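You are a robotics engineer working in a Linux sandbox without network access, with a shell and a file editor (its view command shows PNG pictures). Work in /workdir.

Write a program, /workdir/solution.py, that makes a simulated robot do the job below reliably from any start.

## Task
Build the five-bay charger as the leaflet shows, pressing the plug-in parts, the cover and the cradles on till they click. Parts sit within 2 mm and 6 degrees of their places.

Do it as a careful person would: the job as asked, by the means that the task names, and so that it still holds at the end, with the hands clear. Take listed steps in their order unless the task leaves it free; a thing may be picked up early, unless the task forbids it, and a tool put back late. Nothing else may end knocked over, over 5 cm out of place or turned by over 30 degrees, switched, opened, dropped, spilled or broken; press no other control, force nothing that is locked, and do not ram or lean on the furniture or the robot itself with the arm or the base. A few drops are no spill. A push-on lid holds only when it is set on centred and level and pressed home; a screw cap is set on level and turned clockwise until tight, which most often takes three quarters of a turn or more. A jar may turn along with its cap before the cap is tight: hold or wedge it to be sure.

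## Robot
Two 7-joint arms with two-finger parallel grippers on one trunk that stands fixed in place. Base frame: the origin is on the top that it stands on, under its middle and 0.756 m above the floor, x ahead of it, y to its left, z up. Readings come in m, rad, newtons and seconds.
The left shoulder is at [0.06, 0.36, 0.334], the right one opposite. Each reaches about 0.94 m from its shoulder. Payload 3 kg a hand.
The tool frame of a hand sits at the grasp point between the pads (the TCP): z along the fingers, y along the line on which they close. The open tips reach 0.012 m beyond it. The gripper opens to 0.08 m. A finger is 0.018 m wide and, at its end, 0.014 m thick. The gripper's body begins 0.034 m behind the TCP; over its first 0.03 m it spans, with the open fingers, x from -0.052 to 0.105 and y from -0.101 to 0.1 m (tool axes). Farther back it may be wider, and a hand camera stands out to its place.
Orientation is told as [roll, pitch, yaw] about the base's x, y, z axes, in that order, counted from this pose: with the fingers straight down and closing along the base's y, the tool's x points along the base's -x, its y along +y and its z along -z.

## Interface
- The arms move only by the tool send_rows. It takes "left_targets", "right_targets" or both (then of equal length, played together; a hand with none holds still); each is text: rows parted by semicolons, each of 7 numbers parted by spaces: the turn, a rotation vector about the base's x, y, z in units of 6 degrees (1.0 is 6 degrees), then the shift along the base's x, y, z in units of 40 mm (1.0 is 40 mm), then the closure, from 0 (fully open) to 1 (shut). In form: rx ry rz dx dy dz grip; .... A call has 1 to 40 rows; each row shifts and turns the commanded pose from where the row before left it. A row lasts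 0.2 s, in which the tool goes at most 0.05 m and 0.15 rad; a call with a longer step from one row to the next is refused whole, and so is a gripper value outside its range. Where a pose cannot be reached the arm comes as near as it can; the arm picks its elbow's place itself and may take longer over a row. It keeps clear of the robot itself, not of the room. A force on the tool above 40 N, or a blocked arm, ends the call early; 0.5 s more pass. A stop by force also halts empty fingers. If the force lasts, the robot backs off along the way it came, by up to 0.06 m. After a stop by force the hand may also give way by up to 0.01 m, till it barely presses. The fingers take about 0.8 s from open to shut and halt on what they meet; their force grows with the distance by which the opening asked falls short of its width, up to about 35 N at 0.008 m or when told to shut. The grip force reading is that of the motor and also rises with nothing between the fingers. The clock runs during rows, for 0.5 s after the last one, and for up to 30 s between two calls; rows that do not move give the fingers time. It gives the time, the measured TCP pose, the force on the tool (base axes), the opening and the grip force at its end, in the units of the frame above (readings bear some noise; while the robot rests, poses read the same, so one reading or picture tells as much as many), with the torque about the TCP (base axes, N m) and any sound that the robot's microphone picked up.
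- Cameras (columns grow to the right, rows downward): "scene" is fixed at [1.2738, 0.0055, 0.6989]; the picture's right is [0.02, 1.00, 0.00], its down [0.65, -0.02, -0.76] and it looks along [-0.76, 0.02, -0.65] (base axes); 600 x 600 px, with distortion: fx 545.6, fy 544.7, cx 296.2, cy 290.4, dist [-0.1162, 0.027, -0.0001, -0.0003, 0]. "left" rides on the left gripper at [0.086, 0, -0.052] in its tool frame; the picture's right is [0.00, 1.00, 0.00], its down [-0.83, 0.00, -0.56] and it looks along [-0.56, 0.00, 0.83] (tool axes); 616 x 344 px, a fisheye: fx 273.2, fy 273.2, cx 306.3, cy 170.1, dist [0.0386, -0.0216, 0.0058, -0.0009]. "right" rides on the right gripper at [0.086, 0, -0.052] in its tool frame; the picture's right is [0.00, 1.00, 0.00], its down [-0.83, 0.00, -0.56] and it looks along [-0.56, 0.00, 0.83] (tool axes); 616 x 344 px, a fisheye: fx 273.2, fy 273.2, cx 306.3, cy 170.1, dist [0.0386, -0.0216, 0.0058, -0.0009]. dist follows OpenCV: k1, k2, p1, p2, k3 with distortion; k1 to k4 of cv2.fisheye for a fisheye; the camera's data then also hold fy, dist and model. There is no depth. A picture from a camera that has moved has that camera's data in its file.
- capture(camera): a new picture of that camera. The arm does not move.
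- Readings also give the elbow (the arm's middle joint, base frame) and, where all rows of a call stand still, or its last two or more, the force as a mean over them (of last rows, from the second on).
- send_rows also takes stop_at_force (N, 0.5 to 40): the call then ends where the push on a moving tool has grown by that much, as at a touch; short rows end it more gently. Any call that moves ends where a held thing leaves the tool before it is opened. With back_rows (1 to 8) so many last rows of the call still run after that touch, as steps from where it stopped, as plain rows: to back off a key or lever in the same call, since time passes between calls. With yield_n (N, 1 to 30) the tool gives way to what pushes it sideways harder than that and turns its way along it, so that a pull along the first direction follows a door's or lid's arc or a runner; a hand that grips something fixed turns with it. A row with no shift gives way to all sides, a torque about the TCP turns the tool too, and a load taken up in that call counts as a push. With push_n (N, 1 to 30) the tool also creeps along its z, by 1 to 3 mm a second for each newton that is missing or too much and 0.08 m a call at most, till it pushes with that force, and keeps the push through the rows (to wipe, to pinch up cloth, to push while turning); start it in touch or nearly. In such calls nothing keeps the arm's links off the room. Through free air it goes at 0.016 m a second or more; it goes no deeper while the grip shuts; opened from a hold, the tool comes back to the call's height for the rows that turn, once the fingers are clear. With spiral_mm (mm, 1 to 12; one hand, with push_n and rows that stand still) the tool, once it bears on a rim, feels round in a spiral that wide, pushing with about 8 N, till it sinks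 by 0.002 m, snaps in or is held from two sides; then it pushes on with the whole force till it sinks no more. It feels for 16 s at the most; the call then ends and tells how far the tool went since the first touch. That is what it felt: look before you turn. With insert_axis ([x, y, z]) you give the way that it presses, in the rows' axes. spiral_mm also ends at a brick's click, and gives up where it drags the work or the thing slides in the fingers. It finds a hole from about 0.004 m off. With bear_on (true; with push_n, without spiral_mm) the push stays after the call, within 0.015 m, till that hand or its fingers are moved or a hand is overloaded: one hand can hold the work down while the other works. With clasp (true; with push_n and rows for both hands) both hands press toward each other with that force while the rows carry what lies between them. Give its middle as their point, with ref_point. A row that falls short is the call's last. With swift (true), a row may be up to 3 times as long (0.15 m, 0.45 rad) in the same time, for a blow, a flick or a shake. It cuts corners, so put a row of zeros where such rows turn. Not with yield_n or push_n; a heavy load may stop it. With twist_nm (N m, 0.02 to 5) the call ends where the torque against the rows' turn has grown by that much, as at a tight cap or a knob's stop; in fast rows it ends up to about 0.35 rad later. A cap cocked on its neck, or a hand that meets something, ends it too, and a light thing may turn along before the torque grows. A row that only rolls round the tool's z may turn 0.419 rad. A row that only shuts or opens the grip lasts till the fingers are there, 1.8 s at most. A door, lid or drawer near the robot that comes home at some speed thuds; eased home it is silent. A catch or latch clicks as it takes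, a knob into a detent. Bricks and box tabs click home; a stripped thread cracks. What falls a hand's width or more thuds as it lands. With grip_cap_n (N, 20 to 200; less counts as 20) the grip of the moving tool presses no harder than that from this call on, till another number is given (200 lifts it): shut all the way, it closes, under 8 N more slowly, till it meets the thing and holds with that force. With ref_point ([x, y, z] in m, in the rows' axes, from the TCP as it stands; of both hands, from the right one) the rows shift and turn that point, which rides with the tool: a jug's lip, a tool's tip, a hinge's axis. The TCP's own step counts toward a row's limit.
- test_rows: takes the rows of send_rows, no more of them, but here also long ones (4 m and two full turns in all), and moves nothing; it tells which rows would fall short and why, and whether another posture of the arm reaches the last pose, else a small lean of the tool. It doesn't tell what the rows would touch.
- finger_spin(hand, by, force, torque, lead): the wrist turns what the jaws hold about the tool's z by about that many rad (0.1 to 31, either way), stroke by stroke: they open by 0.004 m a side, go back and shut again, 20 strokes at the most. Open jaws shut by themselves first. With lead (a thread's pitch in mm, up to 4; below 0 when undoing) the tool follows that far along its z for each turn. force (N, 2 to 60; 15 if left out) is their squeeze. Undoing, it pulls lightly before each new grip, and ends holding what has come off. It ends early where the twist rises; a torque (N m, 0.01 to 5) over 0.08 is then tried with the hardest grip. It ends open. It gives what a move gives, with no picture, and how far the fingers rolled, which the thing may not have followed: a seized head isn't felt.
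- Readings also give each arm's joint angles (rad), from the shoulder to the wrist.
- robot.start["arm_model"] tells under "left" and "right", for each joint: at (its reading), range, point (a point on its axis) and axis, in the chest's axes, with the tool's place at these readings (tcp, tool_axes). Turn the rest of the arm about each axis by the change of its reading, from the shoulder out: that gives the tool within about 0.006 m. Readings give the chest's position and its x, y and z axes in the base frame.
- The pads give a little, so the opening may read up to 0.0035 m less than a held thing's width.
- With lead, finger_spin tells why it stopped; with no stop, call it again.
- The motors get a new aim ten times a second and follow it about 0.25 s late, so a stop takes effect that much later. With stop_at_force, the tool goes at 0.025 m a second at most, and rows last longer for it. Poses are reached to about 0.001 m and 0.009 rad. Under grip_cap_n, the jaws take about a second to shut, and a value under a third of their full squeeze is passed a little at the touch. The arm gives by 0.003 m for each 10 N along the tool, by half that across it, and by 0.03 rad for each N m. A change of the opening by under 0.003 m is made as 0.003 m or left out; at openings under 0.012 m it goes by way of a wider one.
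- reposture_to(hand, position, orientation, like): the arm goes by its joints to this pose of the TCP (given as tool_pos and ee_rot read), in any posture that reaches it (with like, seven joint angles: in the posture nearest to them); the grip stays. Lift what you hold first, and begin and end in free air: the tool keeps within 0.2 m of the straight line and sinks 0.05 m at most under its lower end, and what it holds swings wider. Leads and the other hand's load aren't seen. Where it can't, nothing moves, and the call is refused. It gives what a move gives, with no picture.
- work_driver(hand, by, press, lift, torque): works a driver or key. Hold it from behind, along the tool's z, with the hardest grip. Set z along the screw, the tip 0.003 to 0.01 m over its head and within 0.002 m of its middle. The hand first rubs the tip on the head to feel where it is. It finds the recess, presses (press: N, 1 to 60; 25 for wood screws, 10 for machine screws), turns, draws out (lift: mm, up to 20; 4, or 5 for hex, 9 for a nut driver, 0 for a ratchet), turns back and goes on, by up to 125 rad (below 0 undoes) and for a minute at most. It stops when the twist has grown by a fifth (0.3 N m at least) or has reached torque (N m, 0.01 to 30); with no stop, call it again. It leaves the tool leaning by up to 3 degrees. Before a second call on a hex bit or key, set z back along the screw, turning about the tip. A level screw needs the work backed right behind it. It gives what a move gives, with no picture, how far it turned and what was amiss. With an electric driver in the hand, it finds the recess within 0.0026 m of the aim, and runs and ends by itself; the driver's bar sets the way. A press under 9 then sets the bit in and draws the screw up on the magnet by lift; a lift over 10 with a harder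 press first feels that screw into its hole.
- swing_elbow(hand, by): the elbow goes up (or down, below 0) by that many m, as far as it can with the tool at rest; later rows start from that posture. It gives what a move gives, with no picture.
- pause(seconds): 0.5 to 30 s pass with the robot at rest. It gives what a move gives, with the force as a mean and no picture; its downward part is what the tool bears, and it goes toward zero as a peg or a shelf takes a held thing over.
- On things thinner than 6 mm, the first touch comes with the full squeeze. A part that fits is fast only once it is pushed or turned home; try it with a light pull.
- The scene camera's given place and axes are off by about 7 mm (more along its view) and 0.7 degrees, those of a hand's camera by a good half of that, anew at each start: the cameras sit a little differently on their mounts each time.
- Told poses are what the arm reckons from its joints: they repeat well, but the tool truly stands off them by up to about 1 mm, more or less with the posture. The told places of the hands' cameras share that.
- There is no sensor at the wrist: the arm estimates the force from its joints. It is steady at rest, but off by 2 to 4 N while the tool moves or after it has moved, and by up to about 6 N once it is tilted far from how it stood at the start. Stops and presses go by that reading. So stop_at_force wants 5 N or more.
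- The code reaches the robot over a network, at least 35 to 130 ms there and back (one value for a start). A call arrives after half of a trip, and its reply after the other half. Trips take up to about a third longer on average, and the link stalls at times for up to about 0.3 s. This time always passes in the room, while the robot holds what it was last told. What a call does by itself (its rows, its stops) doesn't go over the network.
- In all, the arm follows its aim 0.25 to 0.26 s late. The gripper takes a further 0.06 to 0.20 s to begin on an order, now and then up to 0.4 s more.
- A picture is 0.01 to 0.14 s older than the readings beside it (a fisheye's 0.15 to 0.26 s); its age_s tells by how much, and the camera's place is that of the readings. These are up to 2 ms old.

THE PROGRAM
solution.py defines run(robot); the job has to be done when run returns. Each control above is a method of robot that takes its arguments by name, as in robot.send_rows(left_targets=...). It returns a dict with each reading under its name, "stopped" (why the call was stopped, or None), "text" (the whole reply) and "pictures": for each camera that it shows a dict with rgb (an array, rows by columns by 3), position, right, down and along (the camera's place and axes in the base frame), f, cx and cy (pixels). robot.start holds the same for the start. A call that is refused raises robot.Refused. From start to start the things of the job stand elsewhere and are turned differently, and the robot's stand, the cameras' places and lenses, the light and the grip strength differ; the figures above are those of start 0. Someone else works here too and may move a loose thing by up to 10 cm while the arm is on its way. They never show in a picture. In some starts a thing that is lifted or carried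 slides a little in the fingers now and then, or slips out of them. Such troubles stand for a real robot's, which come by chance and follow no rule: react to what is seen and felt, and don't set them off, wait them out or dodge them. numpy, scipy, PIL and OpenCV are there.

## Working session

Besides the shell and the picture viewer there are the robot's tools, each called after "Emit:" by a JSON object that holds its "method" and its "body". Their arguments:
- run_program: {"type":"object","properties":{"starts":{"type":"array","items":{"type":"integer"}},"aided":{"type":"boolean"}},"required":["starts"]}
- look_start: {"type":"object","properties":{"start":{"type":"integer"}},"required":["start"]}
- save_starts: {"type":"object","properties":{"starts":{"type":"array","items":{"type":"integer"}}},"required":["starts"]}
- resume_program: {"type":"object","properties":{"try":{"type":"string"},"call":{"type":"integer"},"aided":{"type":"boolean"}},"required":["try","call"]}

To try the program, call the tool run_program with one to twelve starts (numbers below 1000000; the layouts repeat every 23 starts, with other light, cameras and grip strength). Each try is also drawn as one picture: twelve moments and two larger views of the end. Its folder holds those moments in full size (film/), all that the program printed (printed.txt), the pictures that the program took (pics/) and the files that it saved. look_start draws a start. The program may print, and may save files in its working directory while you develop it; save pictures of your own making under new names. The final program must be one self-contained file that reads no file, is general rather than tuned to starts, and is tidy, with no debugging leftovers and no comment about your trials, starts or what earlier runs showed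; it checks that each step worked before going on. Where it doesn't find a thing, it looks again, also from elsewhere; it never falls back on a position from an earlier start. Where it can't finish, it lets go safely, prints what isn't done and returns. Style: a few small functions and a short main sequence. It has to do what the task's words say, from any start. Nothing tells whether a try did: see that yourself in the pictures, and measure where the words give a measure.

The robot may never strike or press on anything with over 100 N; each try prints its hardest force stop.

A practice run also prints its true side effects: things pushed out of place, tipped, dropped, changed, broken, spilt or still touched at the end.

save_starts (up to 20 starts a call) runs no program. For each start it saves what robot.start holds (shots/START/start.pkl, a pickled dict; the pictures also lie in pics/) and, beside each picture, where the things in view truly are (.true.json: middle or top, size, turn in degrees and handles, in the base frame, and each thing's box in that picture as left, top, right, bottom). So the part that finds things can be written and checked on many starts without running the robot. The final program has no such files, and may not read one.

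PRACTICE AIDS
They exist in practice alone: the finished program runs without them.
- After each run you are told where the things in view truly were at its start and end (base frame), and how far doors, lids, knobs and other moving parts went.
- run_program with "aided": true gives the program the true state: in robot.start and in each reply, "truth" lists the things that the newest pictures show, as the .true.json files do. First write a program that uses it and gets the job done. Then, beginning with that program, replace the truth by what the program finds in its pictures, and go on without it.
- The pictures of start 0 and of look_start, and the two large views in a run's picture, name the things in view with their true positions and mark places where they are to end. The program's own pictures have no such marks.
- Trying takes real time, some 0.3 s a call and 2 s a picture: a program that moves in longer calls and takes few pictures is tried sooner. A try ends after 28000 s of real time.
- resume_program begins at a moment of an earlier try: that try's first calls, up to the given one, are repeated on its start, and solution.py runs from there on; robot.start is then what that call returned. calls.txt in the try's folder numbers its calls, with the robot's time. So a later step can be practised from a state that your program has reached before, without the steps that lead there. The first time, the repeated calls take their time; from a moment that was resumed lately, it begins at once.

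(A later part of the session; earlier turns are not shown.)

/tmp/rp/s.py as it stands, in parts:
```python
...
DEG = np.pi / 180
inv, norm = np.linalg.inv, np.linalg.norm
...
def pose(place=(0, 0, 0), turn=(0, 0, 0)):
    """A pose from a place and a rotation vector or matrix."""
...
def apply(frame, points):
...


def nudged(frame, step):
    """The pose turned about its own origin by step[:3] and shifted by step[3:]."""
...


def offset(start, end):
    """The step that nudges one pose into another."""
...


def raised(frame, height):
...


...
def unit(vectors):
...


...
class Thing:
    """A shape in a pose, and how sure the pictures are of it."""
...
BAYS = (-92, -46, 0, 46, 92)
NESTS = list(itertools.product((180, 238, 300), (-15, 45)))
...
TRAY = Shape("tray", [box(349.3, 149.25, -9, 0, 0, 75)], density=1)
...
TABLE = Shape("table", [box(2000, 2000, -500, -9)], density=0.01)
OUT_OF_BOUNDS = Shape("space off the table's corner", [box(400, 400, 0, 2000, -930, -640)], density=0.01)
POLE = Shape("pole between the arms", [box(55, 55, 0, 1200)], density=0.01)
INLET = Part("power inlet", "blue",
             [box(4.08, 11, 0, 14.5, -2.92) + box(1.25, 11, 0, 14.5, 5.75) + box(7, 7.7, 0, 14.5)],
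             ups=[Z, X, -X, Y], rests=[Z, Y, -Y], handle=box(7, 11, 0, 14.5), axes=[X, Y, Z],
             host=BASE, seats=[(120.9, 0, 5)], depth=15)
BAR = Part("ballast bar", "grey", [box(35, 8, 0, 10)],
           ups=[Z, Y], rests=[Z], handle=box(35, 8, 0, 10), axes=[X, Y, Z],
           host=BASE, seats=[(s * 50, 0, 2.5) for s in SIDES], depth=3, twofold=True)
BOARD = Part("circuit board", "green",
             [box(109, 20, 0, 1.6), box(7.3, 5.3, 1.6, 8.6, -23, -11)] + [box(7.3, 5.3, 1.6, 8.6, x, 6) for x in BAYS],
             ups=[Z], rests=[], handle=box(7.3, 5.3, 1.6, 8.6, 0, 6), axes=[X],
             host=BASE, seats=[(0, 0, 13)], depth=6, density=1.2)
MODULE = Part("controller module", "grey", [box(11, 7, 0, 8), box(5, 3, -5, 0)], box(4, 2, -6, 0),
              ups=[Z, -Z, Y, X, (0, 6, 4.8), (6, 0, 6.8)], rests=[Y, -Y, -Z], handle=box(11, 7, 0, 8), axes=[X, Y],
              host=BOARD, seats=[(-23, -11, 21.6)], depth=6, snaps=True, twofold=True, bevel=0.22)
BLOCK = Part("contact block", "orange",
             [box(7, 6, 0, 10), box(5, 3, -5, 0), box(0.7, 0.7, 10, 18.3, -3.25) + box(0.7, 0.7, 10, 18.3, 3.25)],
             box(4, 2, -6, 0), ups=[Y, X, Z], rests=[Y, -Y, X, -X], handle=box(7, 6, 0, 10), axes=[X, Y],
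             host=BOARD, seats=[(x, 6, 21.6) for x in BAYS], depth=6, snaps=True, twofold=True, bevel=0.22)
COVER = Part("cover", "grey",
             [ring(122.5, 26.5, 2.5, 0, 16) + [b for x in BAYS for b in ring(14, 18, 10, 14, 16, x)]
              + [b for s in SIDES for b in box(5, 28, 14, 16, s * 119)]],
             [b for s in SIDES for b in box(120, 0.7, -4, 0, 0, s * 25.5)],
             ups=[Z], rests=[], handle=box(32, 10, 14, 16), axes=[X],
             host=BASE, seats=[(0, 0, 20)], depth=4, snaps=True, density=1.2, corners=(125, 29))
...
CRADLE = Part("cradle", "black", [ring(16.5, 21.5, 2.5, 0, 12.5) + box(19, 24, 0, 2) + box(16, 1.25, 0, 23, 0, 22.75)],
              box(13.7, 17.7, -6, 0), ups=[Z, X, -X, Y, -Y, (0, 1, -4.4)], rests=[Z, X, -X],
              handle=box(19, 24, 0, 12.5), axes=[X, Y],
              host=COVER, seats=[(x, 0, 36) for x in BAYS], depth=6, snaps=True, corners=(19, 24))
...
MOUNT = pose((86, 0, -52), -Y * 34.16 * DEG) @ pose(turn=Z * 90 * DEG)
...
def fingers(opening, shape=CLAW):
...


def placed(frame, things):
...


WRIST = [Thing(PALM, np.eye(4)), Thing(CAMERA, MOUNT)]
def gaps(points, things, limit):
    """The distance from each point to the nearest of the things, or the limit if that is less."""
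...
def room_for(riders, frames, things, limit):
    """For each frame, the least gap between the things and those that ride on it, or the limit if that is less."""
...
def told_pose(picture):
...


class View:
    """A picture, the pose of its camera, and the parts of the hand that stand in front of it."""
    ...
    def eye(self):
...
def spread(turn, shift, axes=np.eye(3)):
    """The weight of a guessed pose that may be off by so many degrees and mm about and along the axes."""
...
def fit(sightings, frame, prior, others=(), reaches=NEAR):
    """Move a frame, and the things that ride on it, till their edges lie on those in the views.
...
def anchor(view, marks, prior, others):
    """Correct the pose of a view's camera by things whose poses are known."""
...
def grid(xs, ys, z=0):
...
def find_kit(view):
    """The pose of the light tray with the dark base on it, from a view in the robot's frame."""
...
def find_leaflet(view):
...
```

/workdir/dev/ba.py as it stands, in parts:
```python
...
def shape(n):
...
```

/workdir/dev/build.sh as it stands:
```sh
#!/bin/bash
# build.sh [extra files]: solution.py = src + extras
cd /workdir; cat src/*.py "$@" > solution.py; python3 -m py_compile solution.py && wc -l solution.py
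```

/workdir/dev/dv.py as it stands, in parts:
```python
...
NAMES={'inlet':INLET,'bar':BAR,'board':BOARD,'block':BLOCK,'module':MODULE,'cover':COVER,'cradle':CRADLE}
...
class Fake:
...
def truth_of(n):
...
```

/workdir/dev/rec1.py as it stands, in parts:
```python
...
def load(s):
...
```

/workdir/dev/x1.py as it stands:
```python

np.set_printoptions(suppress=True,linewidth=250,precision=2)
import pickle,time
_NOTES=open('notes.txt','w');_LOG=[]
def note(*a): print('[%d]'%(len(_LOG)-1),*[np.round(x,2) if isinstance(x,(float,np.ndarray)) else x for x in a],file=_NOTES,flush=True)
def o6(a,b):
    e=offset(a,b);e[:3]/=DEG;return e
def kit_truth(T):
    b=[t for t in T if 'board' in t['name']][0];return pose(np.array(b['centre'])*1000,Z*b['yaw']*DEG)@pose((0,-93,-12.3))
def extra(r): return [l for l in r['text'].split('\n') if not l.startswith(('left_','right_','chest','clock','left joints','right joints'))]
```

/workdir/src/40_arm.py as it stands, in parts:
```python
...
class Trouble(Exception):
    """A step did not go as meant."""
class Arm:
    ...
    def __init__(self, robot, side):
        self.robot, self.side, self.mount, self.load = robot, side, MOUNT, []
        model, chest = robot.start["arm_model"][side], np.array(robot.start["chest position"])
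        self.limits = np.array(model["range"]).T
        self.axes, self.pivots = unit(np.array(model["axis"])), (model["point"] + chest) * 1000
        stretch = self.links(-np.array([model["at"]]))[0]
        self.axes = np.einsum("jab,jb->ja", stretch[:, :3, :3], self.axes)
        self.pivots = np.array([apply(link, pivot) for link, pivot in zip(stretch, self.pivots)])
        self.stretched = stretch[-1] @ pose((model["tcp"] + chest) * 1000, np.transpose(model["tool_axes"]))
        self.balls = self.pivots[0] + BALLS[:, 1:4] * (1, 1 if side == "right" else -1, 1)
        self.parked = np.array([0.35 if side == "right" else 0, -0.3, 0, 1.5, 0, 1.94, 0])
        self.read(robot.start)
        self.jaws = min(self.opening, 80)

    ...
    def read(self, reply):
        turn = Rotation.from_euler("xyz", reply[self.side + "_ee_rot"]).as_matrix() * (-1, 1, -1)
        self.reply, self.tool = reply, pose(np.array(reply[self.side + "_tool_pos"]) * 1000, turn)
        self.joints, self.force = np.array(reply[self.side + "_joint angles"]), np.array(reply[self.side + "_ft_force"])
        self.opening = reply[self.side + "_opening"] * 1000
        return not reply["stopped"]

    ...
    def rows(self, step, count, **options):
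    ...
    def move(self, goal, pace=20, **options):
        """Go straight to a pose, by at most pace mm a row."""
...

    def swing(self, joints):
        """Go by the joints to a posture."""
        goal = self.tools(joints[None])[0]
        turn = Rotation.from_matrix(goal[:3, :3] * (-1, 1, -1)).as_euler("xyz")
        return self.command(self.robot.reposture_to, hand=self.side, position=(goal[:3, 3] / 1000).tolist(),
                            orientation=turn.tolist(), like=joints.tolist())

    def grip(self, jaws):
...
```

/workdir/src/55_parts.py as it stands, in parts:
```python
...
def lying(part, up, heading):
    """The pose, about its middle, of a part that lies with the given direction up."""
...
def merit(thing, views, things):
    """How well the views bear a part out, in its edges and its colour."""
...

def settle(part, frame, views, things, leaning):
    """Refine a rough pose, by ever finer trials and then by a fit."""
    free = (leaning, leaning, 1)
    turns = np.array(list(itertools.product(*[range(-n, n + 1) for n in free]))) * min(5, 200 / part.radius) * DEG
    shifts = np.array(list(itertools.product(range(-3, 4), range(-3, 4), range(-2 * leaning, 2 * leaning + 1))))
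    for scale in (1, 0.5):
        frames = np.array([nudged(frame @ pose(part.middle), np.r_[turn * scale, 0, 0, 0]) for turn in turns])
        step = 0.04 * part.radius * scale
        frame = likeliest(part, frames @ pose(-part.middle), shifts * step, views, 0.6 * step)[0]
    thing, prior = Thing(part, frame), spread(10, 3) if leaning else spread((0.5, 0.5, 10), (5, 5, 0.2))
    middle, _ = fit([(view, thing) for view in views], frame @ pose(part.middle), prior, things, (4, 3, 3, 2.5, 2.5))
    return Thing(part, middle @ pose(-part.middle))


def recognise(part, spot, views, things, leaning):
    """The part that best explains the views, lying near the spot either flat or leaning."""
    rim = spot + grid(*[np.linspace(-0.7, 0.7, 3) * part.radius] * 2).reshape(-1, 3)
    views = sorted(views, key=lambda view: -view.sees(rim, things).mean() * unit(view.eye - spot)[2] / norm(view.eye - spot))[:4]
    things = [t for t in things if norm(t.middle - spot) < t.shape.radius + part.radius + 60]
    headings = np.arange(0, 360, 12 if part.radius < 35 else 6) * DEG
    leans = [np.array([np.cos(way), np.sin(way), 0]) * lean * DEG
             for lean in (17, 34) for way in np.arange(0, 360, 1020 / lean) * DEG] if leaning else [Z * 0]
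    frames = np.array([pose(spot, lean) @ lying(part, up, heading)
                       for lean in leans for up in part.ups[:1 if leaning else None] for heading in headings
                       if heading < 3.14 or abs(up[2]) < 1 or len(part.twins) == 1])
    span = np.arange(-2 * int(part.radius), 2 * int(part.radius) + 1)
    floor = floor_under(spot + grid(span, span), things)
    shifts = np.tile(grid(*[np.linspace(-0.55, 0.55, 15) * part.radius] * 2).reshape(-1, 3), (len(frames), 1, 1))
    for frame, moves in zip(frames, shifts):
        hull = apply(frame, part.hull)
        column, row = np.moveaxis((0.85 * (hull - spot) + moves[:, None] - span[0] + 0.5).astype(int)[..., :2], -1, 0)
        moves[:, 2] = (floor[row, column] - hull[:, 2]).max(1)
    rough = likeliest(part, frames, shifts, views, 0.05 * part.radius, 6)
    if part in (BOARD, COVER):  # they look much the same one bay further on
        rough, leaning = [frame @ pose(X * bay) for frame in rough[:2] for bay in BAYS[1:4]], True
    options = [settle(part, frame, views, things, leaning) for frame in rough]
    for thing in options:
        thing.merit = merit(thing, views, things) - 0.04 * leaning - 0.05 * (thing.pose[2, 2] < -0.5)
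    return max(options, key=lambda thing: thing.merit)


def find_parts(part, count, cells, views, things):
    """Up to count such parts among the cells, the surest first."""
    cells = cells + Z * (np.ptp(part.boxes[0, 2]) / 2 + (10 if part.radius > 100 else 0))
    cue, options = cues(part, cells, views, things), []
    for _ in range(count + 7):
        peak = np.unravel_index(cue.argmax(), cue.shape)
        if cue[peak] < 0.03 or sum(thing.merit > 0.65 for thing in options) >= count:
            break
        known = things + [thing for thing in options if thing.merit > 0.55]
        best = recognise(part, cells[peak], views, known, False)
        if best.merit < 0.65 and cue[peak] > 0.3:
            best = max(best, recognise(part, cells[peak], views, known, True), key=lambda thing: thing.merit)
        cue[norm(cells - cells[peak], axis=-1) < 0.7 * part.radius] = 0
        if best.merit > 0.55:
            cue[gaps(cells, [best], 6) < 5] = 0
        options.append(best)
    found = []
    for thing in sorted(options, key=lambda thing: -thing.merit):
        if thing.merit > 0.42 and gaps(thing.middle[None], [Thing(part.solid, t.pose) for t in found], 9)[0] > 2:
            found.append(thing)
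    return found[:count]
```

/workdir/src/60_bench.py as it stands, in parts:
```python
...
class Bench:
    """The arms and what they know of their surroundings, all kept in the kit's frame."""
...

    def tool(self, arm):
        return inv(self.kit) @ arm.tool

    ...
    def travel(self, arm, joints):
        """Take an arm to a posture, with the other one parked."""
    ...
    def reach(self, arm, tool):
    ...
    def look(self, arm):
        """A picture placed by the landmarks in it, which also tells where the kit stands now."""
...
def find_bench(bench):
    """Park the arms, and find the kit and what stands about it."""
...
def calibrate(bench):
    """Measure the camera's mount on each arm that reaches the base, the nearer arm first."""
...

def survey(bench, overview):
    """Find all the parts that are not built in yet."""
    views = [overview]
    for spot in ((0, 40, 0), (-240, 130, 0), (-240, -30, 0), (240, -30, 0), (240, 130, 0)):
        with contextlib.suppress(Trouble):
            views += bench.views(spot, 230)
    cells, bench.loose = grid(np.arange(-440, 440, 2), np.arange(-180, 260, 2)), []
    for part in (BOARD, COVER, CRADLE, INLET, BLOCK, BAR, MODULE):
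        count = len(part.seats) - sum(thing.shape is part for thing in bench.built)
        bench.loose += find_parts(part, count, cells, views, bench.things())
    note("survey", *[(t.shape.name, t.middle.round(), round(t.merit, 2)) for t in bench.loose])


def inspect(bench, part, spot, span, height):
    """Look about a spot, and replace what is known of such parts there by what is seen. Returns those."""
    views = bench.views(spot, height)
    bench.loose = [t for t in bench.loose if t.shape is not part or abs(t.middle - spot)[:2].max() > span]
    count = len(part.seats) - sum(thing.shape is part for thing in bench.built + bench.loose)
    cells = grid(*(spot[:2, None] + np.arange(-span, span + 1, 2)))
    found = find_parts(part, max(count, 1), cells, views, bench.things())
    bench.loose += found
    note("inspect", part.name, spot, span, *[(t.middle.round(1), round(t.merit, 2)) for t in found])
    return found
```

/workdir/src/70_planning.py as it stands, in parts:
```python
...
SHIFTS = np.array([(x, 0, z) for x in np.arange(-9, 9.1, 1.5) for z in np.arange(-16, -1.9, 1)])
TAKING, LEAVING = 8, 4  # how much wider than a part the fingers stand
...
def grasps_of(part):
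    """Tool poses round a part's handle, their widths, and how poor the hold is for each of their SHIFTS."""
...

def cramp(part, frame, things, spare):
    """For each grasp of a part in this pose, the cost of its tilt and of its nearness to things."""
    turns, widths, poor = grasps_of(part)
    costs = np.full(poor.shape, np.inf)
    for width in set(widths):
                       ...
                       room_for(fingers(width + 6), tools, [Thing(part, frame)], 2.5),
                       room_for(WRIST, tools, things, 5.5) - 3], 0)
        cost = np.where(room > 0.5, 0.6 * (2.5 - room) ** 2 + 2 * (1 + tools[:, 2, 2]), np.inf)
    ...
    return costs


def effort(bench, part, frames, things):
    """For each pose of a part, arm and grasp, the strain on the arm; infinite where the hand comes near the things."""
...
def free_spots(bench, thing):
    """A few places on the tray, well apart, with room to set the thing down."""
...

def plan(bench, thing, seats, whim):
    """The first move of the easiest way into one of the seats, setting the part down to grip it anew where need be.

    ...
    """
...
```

View /workdir/v/a.png

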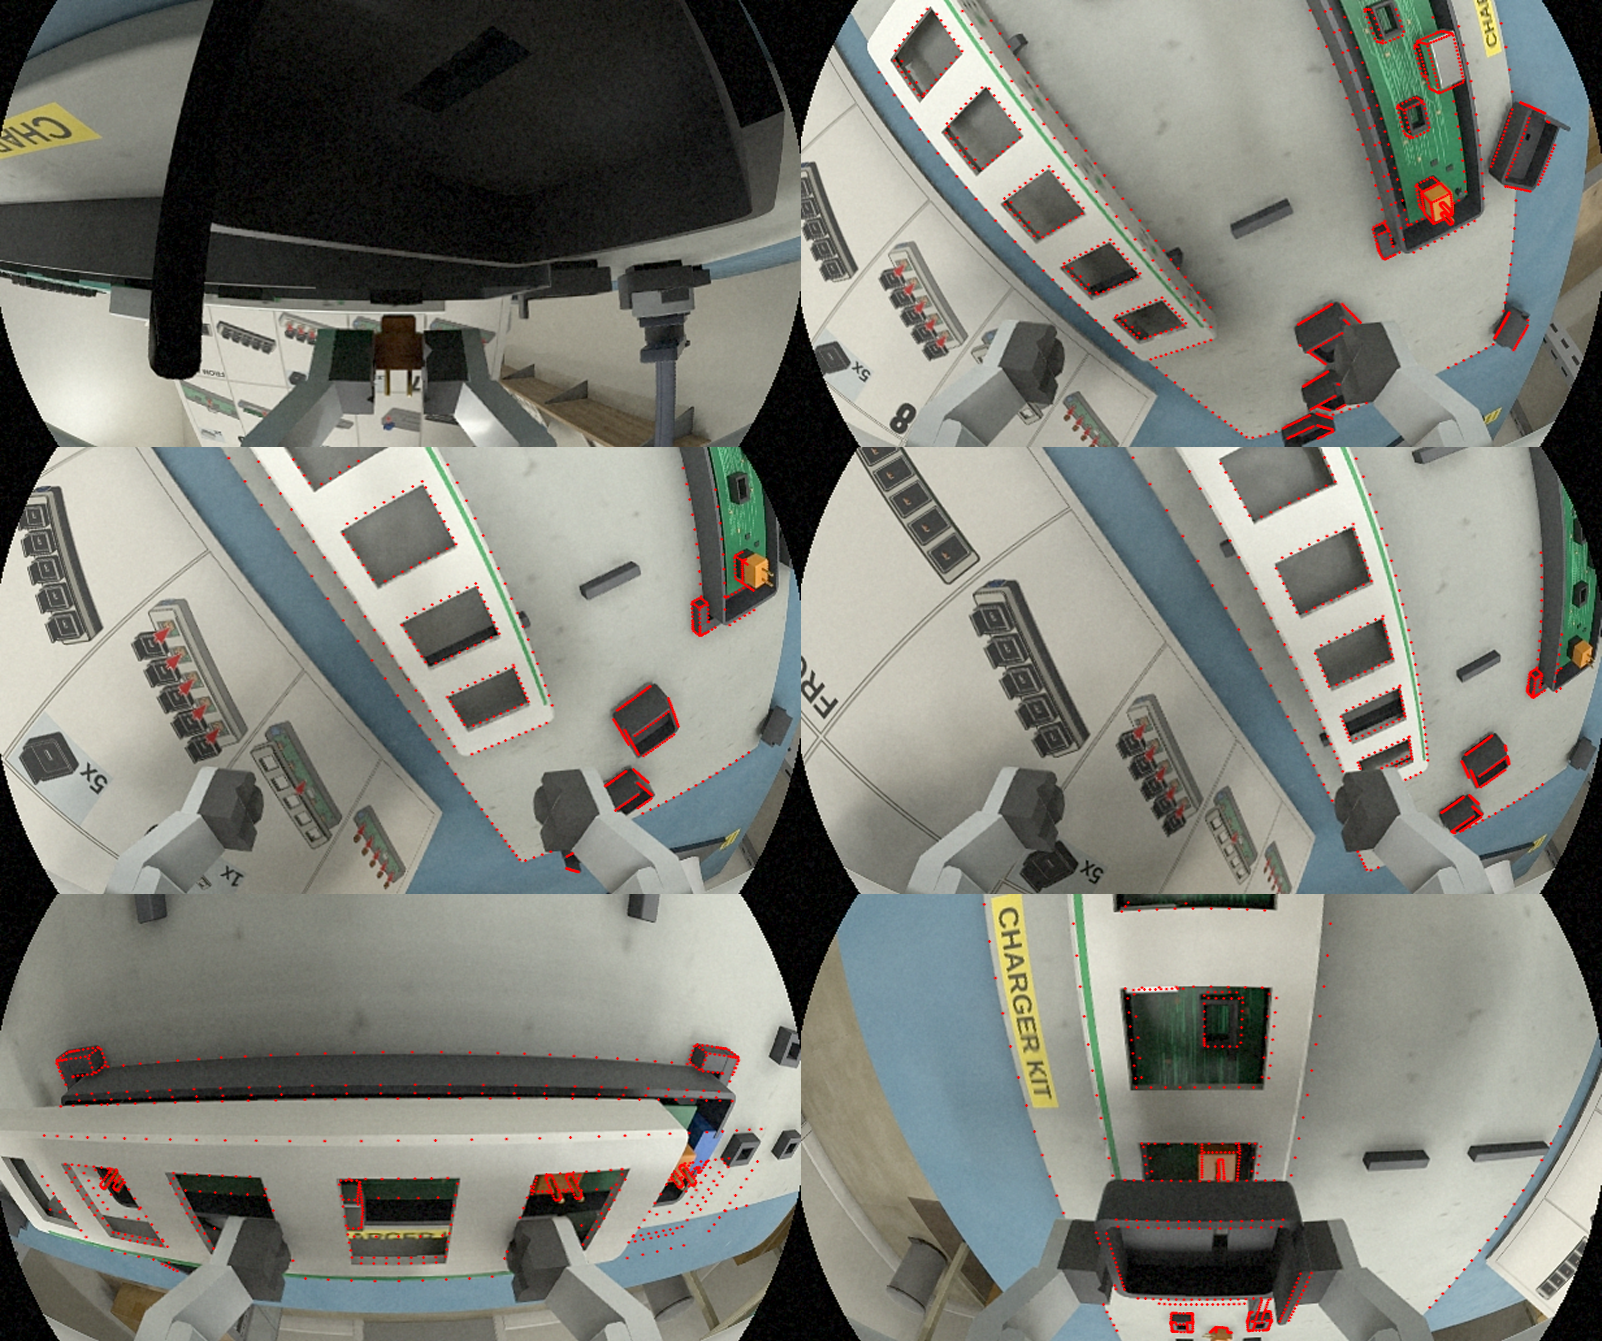

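```bash
cd /workdir && python3 - <<'E'
p='src/40_arm.py';s=open(p).read()
s=s.replace("        self.robot, self.side, self.mount, self.load = robot, side, MOUNT, []\n","""        self.robot, self.side, self.mount = robot, side, MOUNT
        self.load, self.width, self.source, self.heard = [], 0, None, ""
""")
s=s.replace('''        self.opening = reply[self.side + "_opening"] * 1000
''','''        self.opening, self.heard = reply[self.side + "_opening"] * 1000, self.heard + str(reply.get("heard", ""))
        if self.load and self.opening < self.width - 5:
            raise Trouble(f"the {self.load.pop().shape.name} slipped out of the fingers")
''')
open(p,'w').write(s)

p='src/55_parts.py';s=open(p).read()
s=s.replace('''    return Thing(part, middle @ pose(-part.middle))
''','''    thing.pose = middle @ pose(-part.middle)
    thing.merit = merit(thing, views, things) - 0.04 * leaning - 0.05 * (thing.pose[2, 2] < -0.5)
    return thing
''')
s=s.replace('''    options = [settle(part, frame, views, things, leaning) for frame in rough]
    for thing in options:
        thing.merit = merit(thing, views, things) - 0.04 * leaning - 0.05 * (thing.pose[2, 2] < -0.5)
    return max(options, key=lambda thing: thing.merit)
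''','''    return surest(settle(part, frame, views, things, leaning) for frame in rough)
''')
s=s.replace("best = max(best, recognise(part, cells[peak], views, known, True), key=lambda thing: thing.merit)","best = surest([best, recognise(part, cells[peak], views, known, True)])")
s=s.replace('''def settle(''','''def surest(things):
    return max(things, key=lambda thing: thing.merit)


def settle(''')
s=s.replace('''def find_parts(part, count, cells, views, things):
    """Up to count such parts among the cells, the surest first."""''','''def find_parts(part, count, cells, views, things, guesses=()):
    """Up to count such parts among the cells or near the guesses, the surest first."""''')
s=s.replace('''    found = []
    for thing in sorted(options''','''    options += [settle(part, guess.pose, views, things, True) for guess in guesses]
    found = []
    for thing in sorted(options''')
s=s.replace("for frame in rough[:2] for bay in BAYS[1:4]]","for frame in rough[:2] for bay in BAYS]")
open(p,'w').write(s)

p='src/60_bench.py';s=open(p).read()
s=s.replace('''    def tool(self, arm):''','''    def host(self, part):
        return next(thing for thing in self.things() if thing.shape is part.host)

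    def free_seats(self, part):
        return [seat for seat in part.seats if not any(thing.pose is seat for thing in self.built)]

    def missing(self, part):
        return len(self.free_seats(part)) - sum(thing.shape is part for thing in self.loose)

    def tool(self, arm):''')
s=s.replace('''        count = len(part.seats) - sum(thing.shape is part for thing in bench.built)
        bench.loose += find_parts(part, count, cells''','''        bench.loose += find_parts(part, bench.missing(part), cells''')
s=s.replace("def survey(bench, overview):","def survey(bench, overview, height=230):").replace("bench.views(spot, 230)","bench.views(spot, height)")
a=s.index('    bench.loose = [t for t in bench.loose if t.shape is not part');b=s.index('    bench.loose += found')
s=s[:a]+'''    guesses = [thing for thing in bench.loose if thing.shape is part and abs(thing.middle - spot)[:2].max() <= span]
    bench.loose = [thing for thing in bench.loose if thing not in guesses]
    cells = grid(*(spot[:2, None] + np.arange(-span, span + 1, 2)))
    found = find_parts(part, max(bench.missing(part), 1), cells, views, bench.things(), guesses)
'''+s[b:]
open(p,'w').write(s)

p='src/70_planning.py';s=open(p).read()
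s=s.replace("def cramp(part, frame, things, spare):","def cramp(part, frame, things, spare, shunned=()):")
s=s.replace("room_for(WRIST, tools, things, 5.5) - 3], 0)","room_for(WRIST, tools, things, 5.5) - 3, room_for(WRIST, tools, shunned, 10.5) - 8], 0)")
a=s.index('def plan(')
s=s[:a]+'''def stations(bench, thing, seats):
    """The thing's own pose, the seats and poses to rest it in, with the cost of each arm, grasp and shift there."""
    part, things, spots = thing.shape, bench.things(thing), free_spots(bench, thing)
    loose = [Thing(other.shape.solid, other.pose) for other in bench.loose if other is not thing]
    frames = [thing.pose] + seats
    cramps = [cramp(part, frame, things + bench.room, TAKING if frame is thing.pose else LEAVING, loose) for frame in frames]
    efforts = [effort(bench, part, np.array(frames), [])]
    for up in part.rests if spots else ():
        rests = [lying(part, up, heading * DEG) for heading in range(0, 360, 30)]
        rests = [pose(spot - Z * apply(rest, part.hull)[:, 2].min()) @ rest for spot in spots for rest in rests]
        frames += rests
        cramps += [cramp(part, rests[0], [Thing(TRAY, np.eye(4))], TAKING)] * len(rests)
        efforts.append(effort(bench, part, np.array(rests), loose + [other for other in things if other.shape is not TRAY]))
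    return frames, np.array(cramps)[:, None] + np.concatenate(efforts)[..., None]


def plan(bench, thing, setbacks):
    """The first move of the easiest way into a seat, setting the part down to grip it anew where need be.

    The seat that is hardest to get at is filled first, since a block can be stood in an easier one on its way.
    Returns the arm, its pose on the part, the pose that the part goes to, and the seat.
    """
    part, seats = thing.shape, bench.free_seats(thing.shape)
    turns, _, poor = grasps_of(part)
    frames, costs = stations(bench, thing, [seat @ twin for seat in seats for twin in part.twins])
    slots = 1 + np.arange(len(seats) * len(part.twins)).reshape(len(seats), -1)
    lifting = costs[slots.size + 1:].min(0, initial=np.inf) + poor
    hardest = (costs[slots] + lifting).min((1, 2, 3, 4)).argmax()
    costs[np.delete(slots, hardest, 0)] += 1 if part is BLOCK else np.inf
    costs += np.random.default_rng(setbacks).random((*costs.shape[:3], 1)) * min(0.4 * setbacks, 2)
    to_go = np.full(len(frames), np.inf)
    to_go[slots[hardest]] = 0
    for _ in range(6):
        onward = costs[1:] + to_go[1:, None, None, None]
        totals = costs + (onward.min(0) + poor + 2)
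        to_go = np.minimum(to_go, totals.min((1, 2, 3)))
    if to_go[0] == np.inf:
        raise Trouble(f"there is no way to grip the {part.name}")
    arm, turn, shift = np.unravel_index(totals[0].argmin(), totals[0].shape)
    goal = frames[1 + onward[:, arm, turn, shift].argmin()]
    note("plan", to_go[0], bench.workers[arm].side, _[turn], SHIFTS[shift], "tilt", [round(np.arccos(-(f @ turns[turn])[2, 2] * 0.99999) / DEG) for f in (thing.pose, goal)], goal[:3, 3], goal[2, :3])
    return bench.workers[arm], turns[turn] @ pose(SHIFTS[shift]), goal, seats[hardest]
'''
open(p,'w').write(s)
E
cat > src/80_skills.py <<'E'


# ---------------------------------------------------------------- handling a part

def hover(tool, height):
    """The tool drawn up in the plane of its pads."""
    return pose(unit(Z - tool[:3, 1] * tool[2, 1]) * height) @ tool


def locate(bench, part, near):
    """The loose part of this kind that lies nearest to a spot, measured from close by."""
    for search in range(4):
        if bench.missing(part) > 0:
            with contextlib.suppress(Trouble):
                inspect(bench, part, near, 130, 200)
        if bench.missing(part) > 0:
            survey(bench, find_bench(bench), 210 - 20 * search)
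        known = [thing.middle for thing in bench.loose if thing.shape is part]
        if known:
            near = min(known, key=lambda middle: norm(middle - near))
            found = inspect(bench, part, near, 16, 190 if part in (BOARD, COVER) else 110)
            if found:
                return found[0]
    raise Trouble(f"no loose {part.name} is to be seen")


def pick(bench, arm, thing, grasp):
    part, others = thing.shape, bench.things(thing)
    arm.width = abs(grasp[:3, 1]) @ np.ptp(part.handle, axis=1)
    arm.grip(arm.width + TAKING)
    bench.reach(arm, hover(thing.pose @ grasp, 25))
    view = bench.look(arm)
    seen, _ = fit([(view, thing)], thing.pose, spread(0.5, 0.5), others)
    note("last look", o6(thing.pose, seen), merit(Thing(part, seen), [view], others), thing.merit)
    if merit(Thing(part, seen), [view], others) < 0.3:
        raise Trouble(f"the {part.name} no longer lies where it was")
    if not arm.move(bench.kit @ seen @ grasp, 4, stop_at_force=8):
        raise Trouble(f"the fingers met something beside the {part.name}")
    arm.grip(0)
    miss = offset(inv(grasp), inv(bench.tool(arm)) @ seen)
    note("gripped", arm.width, arm.opening, miss[3:], arm.force)
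    if not -4 < arm.opening - arm.width < 1:
        raise Trouble(f"the fingers missed the {part.name}")
    arm.load, arm.source = [Thing(part, nudged(inv(grasp), miss * (0, 1, 0, 1, 0, 1)))], seen
    bench.loose.remove(thing)
    arm.move(raised(arm.tool, 30), 6)


def check_load(bench, arm, view):
    """Measure anew how the part sits in the fingers."""
    tool = view.pose @ inv(arm.mount)
    thing, = placed(tool, arm.load)
    middle = thing.pose @ pose(thing.shape.handle.mean(1))
    sight = unit(thing.middle - view.eye)
    axes = np.c_[np.cross(tool[:3, 1], sight), tool[:3, 1], sight]
    seen, _ = fit([(view, thing)], middle, spread((0.3, 3, 0.3), (1, 0.3, 0.1), axes), bench.things())
    thing.pose = seen @ inv(middle) @ thing.pose
    note("load", o6(inv(tool) @ middle, inv(tool) @ seen), merit(thing, [view], bench.things()), arm.opening, truth_gap(bench, thing))
    arm.load = placed(inv(tool), [thing])


def release(bench, arm):
    """Let go and lift the hand clear."""
    bench.loose += placed(bench.tool(arm), arm.load)
    arm.load = []
    arm.grip(max(arm.width, arm.opening) + LEAVING)
    arm.move(hover(arm.tool, 35), 7)


def set_down(bench, arm, rest):
    bench.reach(arm, raised(rest, 25) @ inv(arm.load[0].pose))
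    check_load(bench, arm, bench.look(arm))
    arm.move(bench.kit @ raised(rest, 0.5) @ inv(arm.load[0].pose), 2, stop_at_force=7)


def on_host(bench, part, view, held=()):
    """Place a view by what the part goes into alone, since that has some play."""
    anchor(view, [bench.host(part)], spread((0.12, 0.12, 0.5), (1, 1, 0.3)), bench.things() + list(held))
    return view


def line_up(bench, arm, seat):
    """Bring the part just over its seat. Returns the pose of the tool at which it will be home."""
    part = arm.load[0].shape
    bench.reach(arm, raised(seat, part.depth + 15) @ inv(arm.load[0].pose))
    for slack in (0.5, 0.5, 0.6, 0.8, 1.0):
        view = on_host(bench, part, bench.look(arm), placed(bench.tool(arm), arm.load))
        check_load(bench, arm, view)
        miss = offset(view.pose @ inv(arm.mount) @ arm.load[0].pose, raised(seat, part.depth + 3))
        home = arm.tool @ arm.mount @ inv(view.pose) @ seat @ inv(arm.load[0].pose)
        note("line", miss * np.r_[[1 / DEG] * 3, 1, 1, 1])
        if max(norm(miss[3:5]), abs(miss[2]) * part.radius, abs(miss[5]) / 3) < slack:
            break
        arm.move(raised(home, part.depth + 3), 4, stop_at_force=8)
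    return home


def enter(bench, arm, seat, short):
    """Lower the part into its seat till it is that far short of home, feeling round for the way in if it catches."""
    depth = arm.load[0].shape.depth
    home = line_up(bench, arm, seat)
    arm.heard = ""
    arm.move(raised(arm.tool, (home - arm.tool)[2, 3] + short), 0.8, stop_at_force=10)
    note("down", o6(home, arm.tool), arm.force)
    if (arm.tool - home)[2, 3] > depth - 1.5:
        arm.push(12, 5, spiral_mm=3)
        note("spiral", o6(home, arm.tool), arm.force)
    if (arm.tool - home)[2, 3] > depth - 1.5:
        raise Trouble(f"the {arm.load[0].shape.name} does not go into its seat")
    return home


def press_home(bench, arm, seat):
    part = arm.load[0].shape
    home = enter(bench, arm, seat, -1)
    for _ in range(2):
        arm.push(30 if part.snaps else 10, 12)
        note("push", o6(home, arm.tool), arm.force, arm.heard)
        if "snap" in arm.heard or not part.snaps:
            break


def sits_right(bench, thing, seat):
    """Whether pictures from close by show the part in its seat."""
    part = thing.shape
    thing.pose = seat
    views = [on_host(bench, part, view) for view in bench.views(thing.middle, 190 if part in (BOARD, COVER) else 110)]
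    seen = settle(part, seat, views, bench.things(thing), True)
    thing.pose, miss = seen.pose, offset(seat @ pose(part.middle), seen.pose @ pose(part.middle))
    note("SEATED", part.name, miss * np.r_[[1 / DEG] * 3, 1, 1, 1], seen.merit)
    return seen.merit > 0.35 and norm(miss[:3]) < 5 * DEG and norm(miss[3:]) < 1.8


def recover(bench):
    """Put back what is held, and lift the hands clear."""
    for arm in bench.workers:
        with contextlib.suppress(Trouble):
            if arm.load:
                arm.move(raised(arm.tool, 20), 5)
                set_down(bench, arm, arm.source)
        with contextlib.suppress(Trouble):
            if arm.load:
                arm.move(raised(arm.tool, -bench.tool(arm)[2, 3]), 1, stop_at_force=6)
        with contextlib.suppress(Trouble):
            if bench.tool(arm)[2, 3] < 90:
                release(bench, arm)


def build_in(bench, part):
    """Bring one more part of this kind into a seat."""
    near, setbacks = np.zeros(3), 0
    for _ in range(16):
        try:
            thing = locate(bench, part, near)
            near = thing.middle
            arm, grasp, goal, seat = plan(bench, thing, setbacks)
            pick(bench, arm, thing, grasp)
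            near = goal[:3, 3]
            if np.allclose(near, seat[:3, 3]):
                press_home(bench, arm, goal)
            elif any(np.allclose(near, other[:3, 3]) for other in part.seats):
                enter(bench, arm, goal, 3)
            else:
                set_down(bench, arm, goal)
            release(bench, arm)
            if np.allclose(near, seat[:3, 3]):
                if not sits_right(bench, bench.loose[-1], goal) or (part.snaps and "snap" not in arm.heard):
                    raise Trouble(f"the {part.name} is not home")
                bench.built.append(Thing(bench.loose.pop().shape, seat))
                return
        except Trouble as trouble:
            note("TROUBLE", trouble)
            setbacks += 1
            recover(bench)
            if setbacks > 3:
                break
    raise Trouble(f"a {part.name} could not be built in")


def run(robot):
    bench, steps = Bench(robot), (INLET, BAR, BOARD, MODULE, BLOCK, COVER, CRADLE)
    try:
        overview = find_bench(bench)
        calibrate(bench)
        survey(bench, overview)
        for part in steps:
            while bench.free_seats(part):
                build_in(bench, part)
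        print("The charger is built.")
    except Trouble as trouble:
        left = [f"{len(bench.free_seats(part))} {part.name}" for part in steps if bench.free_seats(part)]
        print(f"Stopped, as {trouble}. Not built in: {', '.join(left)}.")
    for arm in bench.workers:
        with contextlib.suppress(Trouble):
            bench.travel(arm, arm.parked)
E
python3 - <<'E'
p='/workdir/src/40_arm.py';s=open(p).read()
s=s.replace('''    def swing(''','''    def push(self, force, rows, **options):
        self.rows(np.zeros(6), rows, push_n=force, insert_axis=[0, 0, -1], **options)

    def swing(''')
open(p,'w').write(s)
E
cat >> dev/x1.py <<'E'
def truth_gap(bench,thing):
    T=[t for t in _LOG[-1][2].get('truth',[]) if thing.shape.name.split()[-1] in t['name']]
    if not T: return ''
    d,t=min([(apply(inv(bench.kit),np.array(t['centre'])*1000)-thing.middle,t) for t in T],key=lambda o:norm(o[0]))
    dt=t['tilt']-np.arccos(np.clip(thing.pose[2,2],-1,1))/DEG
    return ('!!T' if norm(d)>2 or abs(dt)>3 else 'T')+str(d.round(1))+' %.0f'%dt
E
cat > dev/plan2.py <<'E'
# plans for all layouts from truth (level poses only), leaflet at its nearest
exec(open('/workdir/dev/dv.py').read());I=np.eye(4)
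PARTS=(INLET,BAR,BOARD,MODULE,BLOCK,COVER,CRADLE);N=[]
def note(*a): N.append(a)
for s in map(int,sys.argv[1:]):
    F=Fake(s);b=Bench(F);T=truth_of(s);b.kit=K=kit_truth(T);b.workers=sorted(b.arms,key=lambda a:norm(a.pivots[0]-b.kit[:3,3]))
    p=F.start['pictures']['scene'];k=find_kit(View(p,told_pose(p)))[1];sc,lf=find_leaflet(View(p,inv(k)@told_pose(p)))
    b.room=[lf,Thing(TABLE,I),Thing(OUT_OF_BOUNDS,I),Thing(POLE,inv(b.kit))]
    for t in T:
        p=NAMES[t['name'].split()[-1]];c=apply(inv(K),np.array(t['centre'])*1000);f=lying(p,Z if t['tilt']<45 else Y if t['tilt']<135 else -Z,t['yaw']*DEG-np.arctan2(K[1,0],K[0,0]))
        if p.radius<100: c[2]=max(c[2],(0 if c[2]-(p.high-p.low).min()/2>-4 else -9)-apply(f,p.hull)[:,2].min())
        b.loose.append(Thing(p,pose(c)@f))
    t=time.time();print('==',s,b.workers[0].side,end='')
    for part in PARTS:
        print(' ',part.name[-6:],end=' ')
        for th in sorted([t for t in b.loose if t.shape is part],key=lambda t:norm(t.middle)):
            o=''
            for k in range(6):
                try: a,g,goal,seat=plan(b,th,0)
                except Trouble as e: o+='FAIL%s'%th.middle.round();seat=b.free_seats(part)[0];break
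                n=N[-1];o+=('%.0f'%n[1] if k==0 else '')+a.side[0];th.pose=goal
                if norm(goal[:3,3]-seat[:3,3])<1: break
                if any(norm(goal[:3,3]-x[:3,3])<1 for x in part.seats): th.pose=raised(goal,2.5)
            print(o,end=' ');th.pose=seat;b.loose.remove(th);b.built.append(th)
    print(' %.0fs'%(time.time()-t),flush=True)
E
bash dev/build.sh dev/x1.py dev/rec.py; export OMP_NUM_THREADS=1 OPENBLAS_NUM_THREADS=1; python3 dev/plan2.py 6 & python3 dev/plan2.py 3; wait
```

```text
1282 solution.py
== 6 left   inlet == 3 right   inlet Traceback (most recent call last):
  File "/workdir/dev/plan2.py", line 19, in <module>
    try: a,g,goal,seat=plan(b,th,0)
                       ~~~~^^^^^^^^
  File "/workdir/src/70_planning.py", line 101, in plan
    note("plan", to_go[0], bench.workers[arm].side, _[turn], SHIFTS[shift], "tilt", [round(np.arccos(-(f @ turns[turn])[2, 2] * 0.99999) / DEG) for f in (thing.pose, goal)], goal[:3, 3], goal[2, :3])
                                                    ~^^^^^^
TypeError: 'int' object is not subscriptable
Traceback (most recent call last):
  File "/workdir/dev/plan2.py", line 19, in <module>
    try: a,g,goal,seat=plan(b,th,0)
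                       ~~~~^^^^^^^^
  File "/workdir/src/70_planning.py", line 101, in plan
    note("plan", to_go[0], bench.workers[arm].side, _[turn], SHIFTS[shift], "tilt", [round(np.arccos(-(f @ turns[turn])[2, 2] * 0.99999) / DEG) for f in (thing.pose, goal)], goal[:3, 3], goal[2, :3])
                                                    ~^^^^^^
TypeError: 'int' object is not subscriptable
```

```bash
cd /workdir; sed -i 's/, _\[turn\],/, grasps_of(part)[1][turn],/' src/70_planning.py; bash dev/build.sh dev/x1.py dev/rec.py; export OMP_NUM_THREADS=1 OPENBLAS_NUM_THREADS=1; python3 dev/plan2.py 6 0 2 >/tmp/o1 2>&1 & python3 dev/plan2.py 3 9 17 > /tmp/o2 2>&1; wait; cat /tmp/o1 /tmp/o2
```

```text
1282 solution.py
== 6 left   inlet 5l   st bar 6l 6l    board 5l   module 13ll    block 20lll 20lll 20lll 13ll 14ll   cover 5l   cradle 4l 4l 4l 4l 4l  125s
== 0 left   inlet 6l   st bar 6l 6l    board 5l   module 5l    block 23lll 20lll 13ll 9l 22lr   cover 5l   cradle 4l 4l 4l 4l 4l  104s
== 2 left   inlet 5l   st bar 6l 6l    board 5l   module 4l    block 14ll 18ll 13ll 14ll 10l   cover 6l   cradle 4l 4l 4l 4l 4l  84s
== 3 right   inlet 6r   st bar 6r 6r    board 5r   module 5r    block 26rrr 18rr 23rrr 8r 8r   cover 5r   cradle 5r 5r 6r 8r 6r  106s
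== 9 left   inlet 5l   st bar 6l 6l    board 5l   module 4l    block 20lll 20lll 21ll FAIL[259. -85.  -3.] FAIL[337.  28.   6.]   cover 5l   cradle 4l 4l 4l 6l 4l  101s
== 17 right   inlet 7r   st bar 6r 6r    board 5r   module 6l    block 23rrr 24rrr 8r FAIL[249. 102.   6.] FAIL[379.  79.  -3.]   cover 5r   cradle 4r 5r 6r 7r 7r  92s
```

```bash
cd /workdir; python3 - <<'E'
p='src/70_planning.py';s=open(p).read()
a=s.index('def stations(')
s=s[:a]+'''def stations(bench, thing, seats):
    """The thing's own pose, the seats and poses to rest it in, with the cost of each arm, grasp and shift there."""
    part, things, spots = thing.shape, bench.things(thing), free_spots(bench, thing)
    loose = [Thing(other.shape.solid, other.pose) for other in bench.loose if other is not thing]
    frames = [thing.pose] + seats + [pose((x, y, 8)) @ twin for x, y in NESTS for twin in part.twins
                                     if part.host is BOARD and gaps(np.array([(x, y, 10)]), loose, 15)[0] > 14]
    cramps = [cramp(part, frame, things + bench.room, LEAVING if 0 < n <= len(seats) else TAKING, loose)
              for n, frame in enumerate(frames)]
    efforts = [effort(bench, part, np.array(frames), [])]
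    for up in part.rests if spots else ():
        rests = [lying(part, up, heading * DEG) for heading in range(0, 360, 30)]
        rests = [pose(spot - Z * apply(rest, part.hull)[:, 2].min()) @ rest for spot in spots for rest in rests]
        frames += rests
        cramps += [cramp(part, rests[0], [Thing(TRAY, np.eye(4))], TAKING)] * len(rests)
        efforts.append(effort(bench, part, np.array(rests), loose + [other for other in things if other.shape is not TRAY]))
    return frames, (np.array(cramps)[:, None] + np.concatenate(efforts)[..., None]).astype(np.float32)


def plan(bench, thing, setbacks):
    """The first move of the easiest way into a free seat, setting the part down to grip it anew where need be.

    A part may be set down one step askew, from where it settles flat.
    Returns the arm, its pose on the part, and the pose that the part goes to.
    """
    part = thing.shape
    turns, _, poor = grasps_of(part)
    seats = [seat @ twin for seat in bench.free_seats(part) for twin in part.twins]
    frames, costs = stations(bench, thing, seats)
    costs += np.random.default_rng(setbacks).random((*costs.shape[:3], 1)) * min(0.4 * setbacks, 2)
    neighbours = np.array([np.roll(np.arange(len(turns)).reshape(-1, 36, 2), step, 1).ravel() for step in (0, -1, 1)])
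    landings = costs[:, :, neighbours] + np.float32([0, 1, 1])[:, None, None]
    landings[0] = landings[:1 + len(seats), :, 1:] = np.inf
    landing, to_go = landings.min(2), np.full(len(frames), np.inf, np.float32)
    to_go[1:1 + len(seats)] = 0
    for _ in range(6):
        onward = landing + to_go[:, None, None, None]
        totals = costs + np.float32(onward.min(0) + poor + 2)
        to_go = np.minimum(to_go, totals.min((1, 2, 3)))
    if to_go[0] == np.inf:
        raise Trouble(f"there is no way to grip the {part.name}")
    arm, turn, shift = np.unravel_index(totals[0].argmin(), totals[0].shape)
    station = onward[:, arm, turn, shift].argmin()
    goal, step = frames[station], landings[station, arm, :, turn, shift].argmin()
    if step:
        foot = pose((*apply(goal, part.middle)[:2], apply(goal, part.hull)[:, 2].min() + 3))
        tip = pose(turn=offset(goal @ turns[turn], goal @ turns[neighbours[step, turn]])[:3])
        goal = raised(foot @ tip @ inv(foot) @ goal, 1)
    note("plan", to_go[0], bench.workers[arm].side, grasps_of(part)[1][turn], SHIFTS[shift], "tilt", [round(np.arccos(-(f @ turns[turn])[2, 2] * 0.99999) / DEG) for f in (thing.pose, goal)], goal[:3, 3], goal[2, :3])
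    return bench.workers[arm], turns[turn] @ pose(SHIFTS[shift]), goal
'''
open(p,'w').write(s)
p='src/80_skills.py';s=open(p).read()
a=s.index('def enter(');b=s.index('def sits_right')
s=s[:a]+'''def press_home(bench, arm, seat):
    """Lower the part into its seat, feeling round for the way in if it catches, and press it till it clicks."""
    part = arm.load[0].shape
    home = line_up(bench, arm, seat)
    arm.heard = ""
    arm.move(raised(arm.tool, (home - arm.tool)[2, 3] - 1), 0.8, stop_at_force=10)
    note("down", o6(home, arm.tool), arm.force)
    if (arm.tool - home)[2, 3] > part.depth - 1.5:
        arm.push(12, 5, spiral_mm=3)
        note("spiral", o6(home, arm.tool), arm.force)
    if (arm.tool - home)[2, 3] > part.depth - 1.5:
        raise Trouble(f"the {part.name} does not go into its seat")
    for _ in range(2):
        arm.push(30 if part.snaps else 10, 12)
        note("push", o6(home, arm.tool), arm.force, arm.heard)
        if "snap" in arm.heard or not part.snaps:
            break


'''+s[b:]
a=s.index('            arm, grasp, goal, seat = plan');b=s.index('        except Trouble as trouble:\n            note("TR')
s=s[:a]+'''            arm, grasp, goal = plan(bench, thing, setbacks)
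            pick(bench, arm, thing, grasp)
            near = goal[:3, 3]
            seats = [seat for seat in part.seats if np.allclose(near, seat[:3, 3])]
            (press_home if seats else set_down)(bench, arm, goal)
            release(bench, arm)
            if seats:
                if not sits_right(bench, bench.loose[-1], goal) or (part.snaps and "snap" not in arm.heard):
                    raise Trouble(f"the {part.name} is not home")
                bench.built.append(Thing(bench.loose.pop().shape, seats[0]))
                return
'''+s[b:]
open(p,'w').write(s)
p='dev/plan2.py';s=open(p).read()
s=s.replace("a,g,goal,seat=plan(b,th,0)","a,g,goal=plan(b,th,0);seat=min(part.seats,key=lambda x:norm(goal[:3,3]-x[:3,3]))").replace("if any(norm(goal[:3,3]-x[:3,3])<1 for x in part.seats): th.pose=raised(goal,2.5)","th.pose=min(FR[0][1:],key=lambda f:norm(offset(f,goal)*(9,9,9,1,1,1)));o+='N'*int(th.pose[2,3]==8)")
s=s.replace("for s in map","_st=stations\ndef stations(*a):\n    global FR\n    FR=_st(*a);return FR\nfor s in map")
open(p,'w').write(s)
E
bash dev/build.sh dev/x1.py dev/rec.py; export OMP_NUM_THREADS=1 OPENBLAS_NUM_THREADS=1; python3 dev/plan2.py 6 0 5 >/tmp/o1 2>&1 & python3 dev/plan2.py 3 9 17 > /tmp/o2 2>&1; wait; cat /tmp/o1 /tmp/o2
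```

```text
1279 solution.py
Still running in the background as job /tmp/bash_jobs.1000/42896ad70c70 (pid 3536).
```

```bash
cat /tmp/o1 /tmp/o2; free -g; ps aux --sort=-rss | head -4 | cut -c1-150
```

```text
== 6 left   inlet 5l   st bar 6l 6l    board 5l   module 13ll    block 13ll 14ll 17llNl 17llNl 17llNl   cover 5l   cradle 4l 4l 4l 4l 4l  222s
== 0 left   inlet 6l   st bar 6l 6l    board 5l   module 5l    block 17ll 14ll 18llNl 13lNl 20llNl   cover 5l   cradle 4l 4l 4l 4l 4l  185s
== 3 right   inlet 6r   st bar 6r 6r    board 5r   module 5r    block 14rNr 12r 18rrNr 13rNr 13rNr   cover 5r   cradle 5r 5r 5r 8r 6r  174s
== 9 left   inlet 5l   st bar 6l 6l    board 5l   module 4l    block 13ll 13lNl 25llNl FAIL[259. -85.  -3.] FAIL[337.  28.   6.]   cover 5l   cradle 4l 4l 4l 5l 4l  154s
== 17 right   inlet 7r   st bar 6r 6r    board 5r   module 6l    block 17rNr 17rr 13rNr 18rrNr FAIL[379.  79.  -3.]   cover 5r   cradle 4r 5r 6r 7l 8r  164s
               total        used        free      shared  buff/cache   available
Mem:               3           0           3           0           0           3
Swap:              0           0           0
USER       PID %CPU %MEM    VSZ   RSS TTY      STAT START   TIME COMMAND
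root         1  0.2  0.3  65664 13460 ?        S<Ll Jan03   0:23 /process_api --firecracker-init --addr 0.0.0.0:2024 --max-ws-buffer-size 32768 --bloc
```

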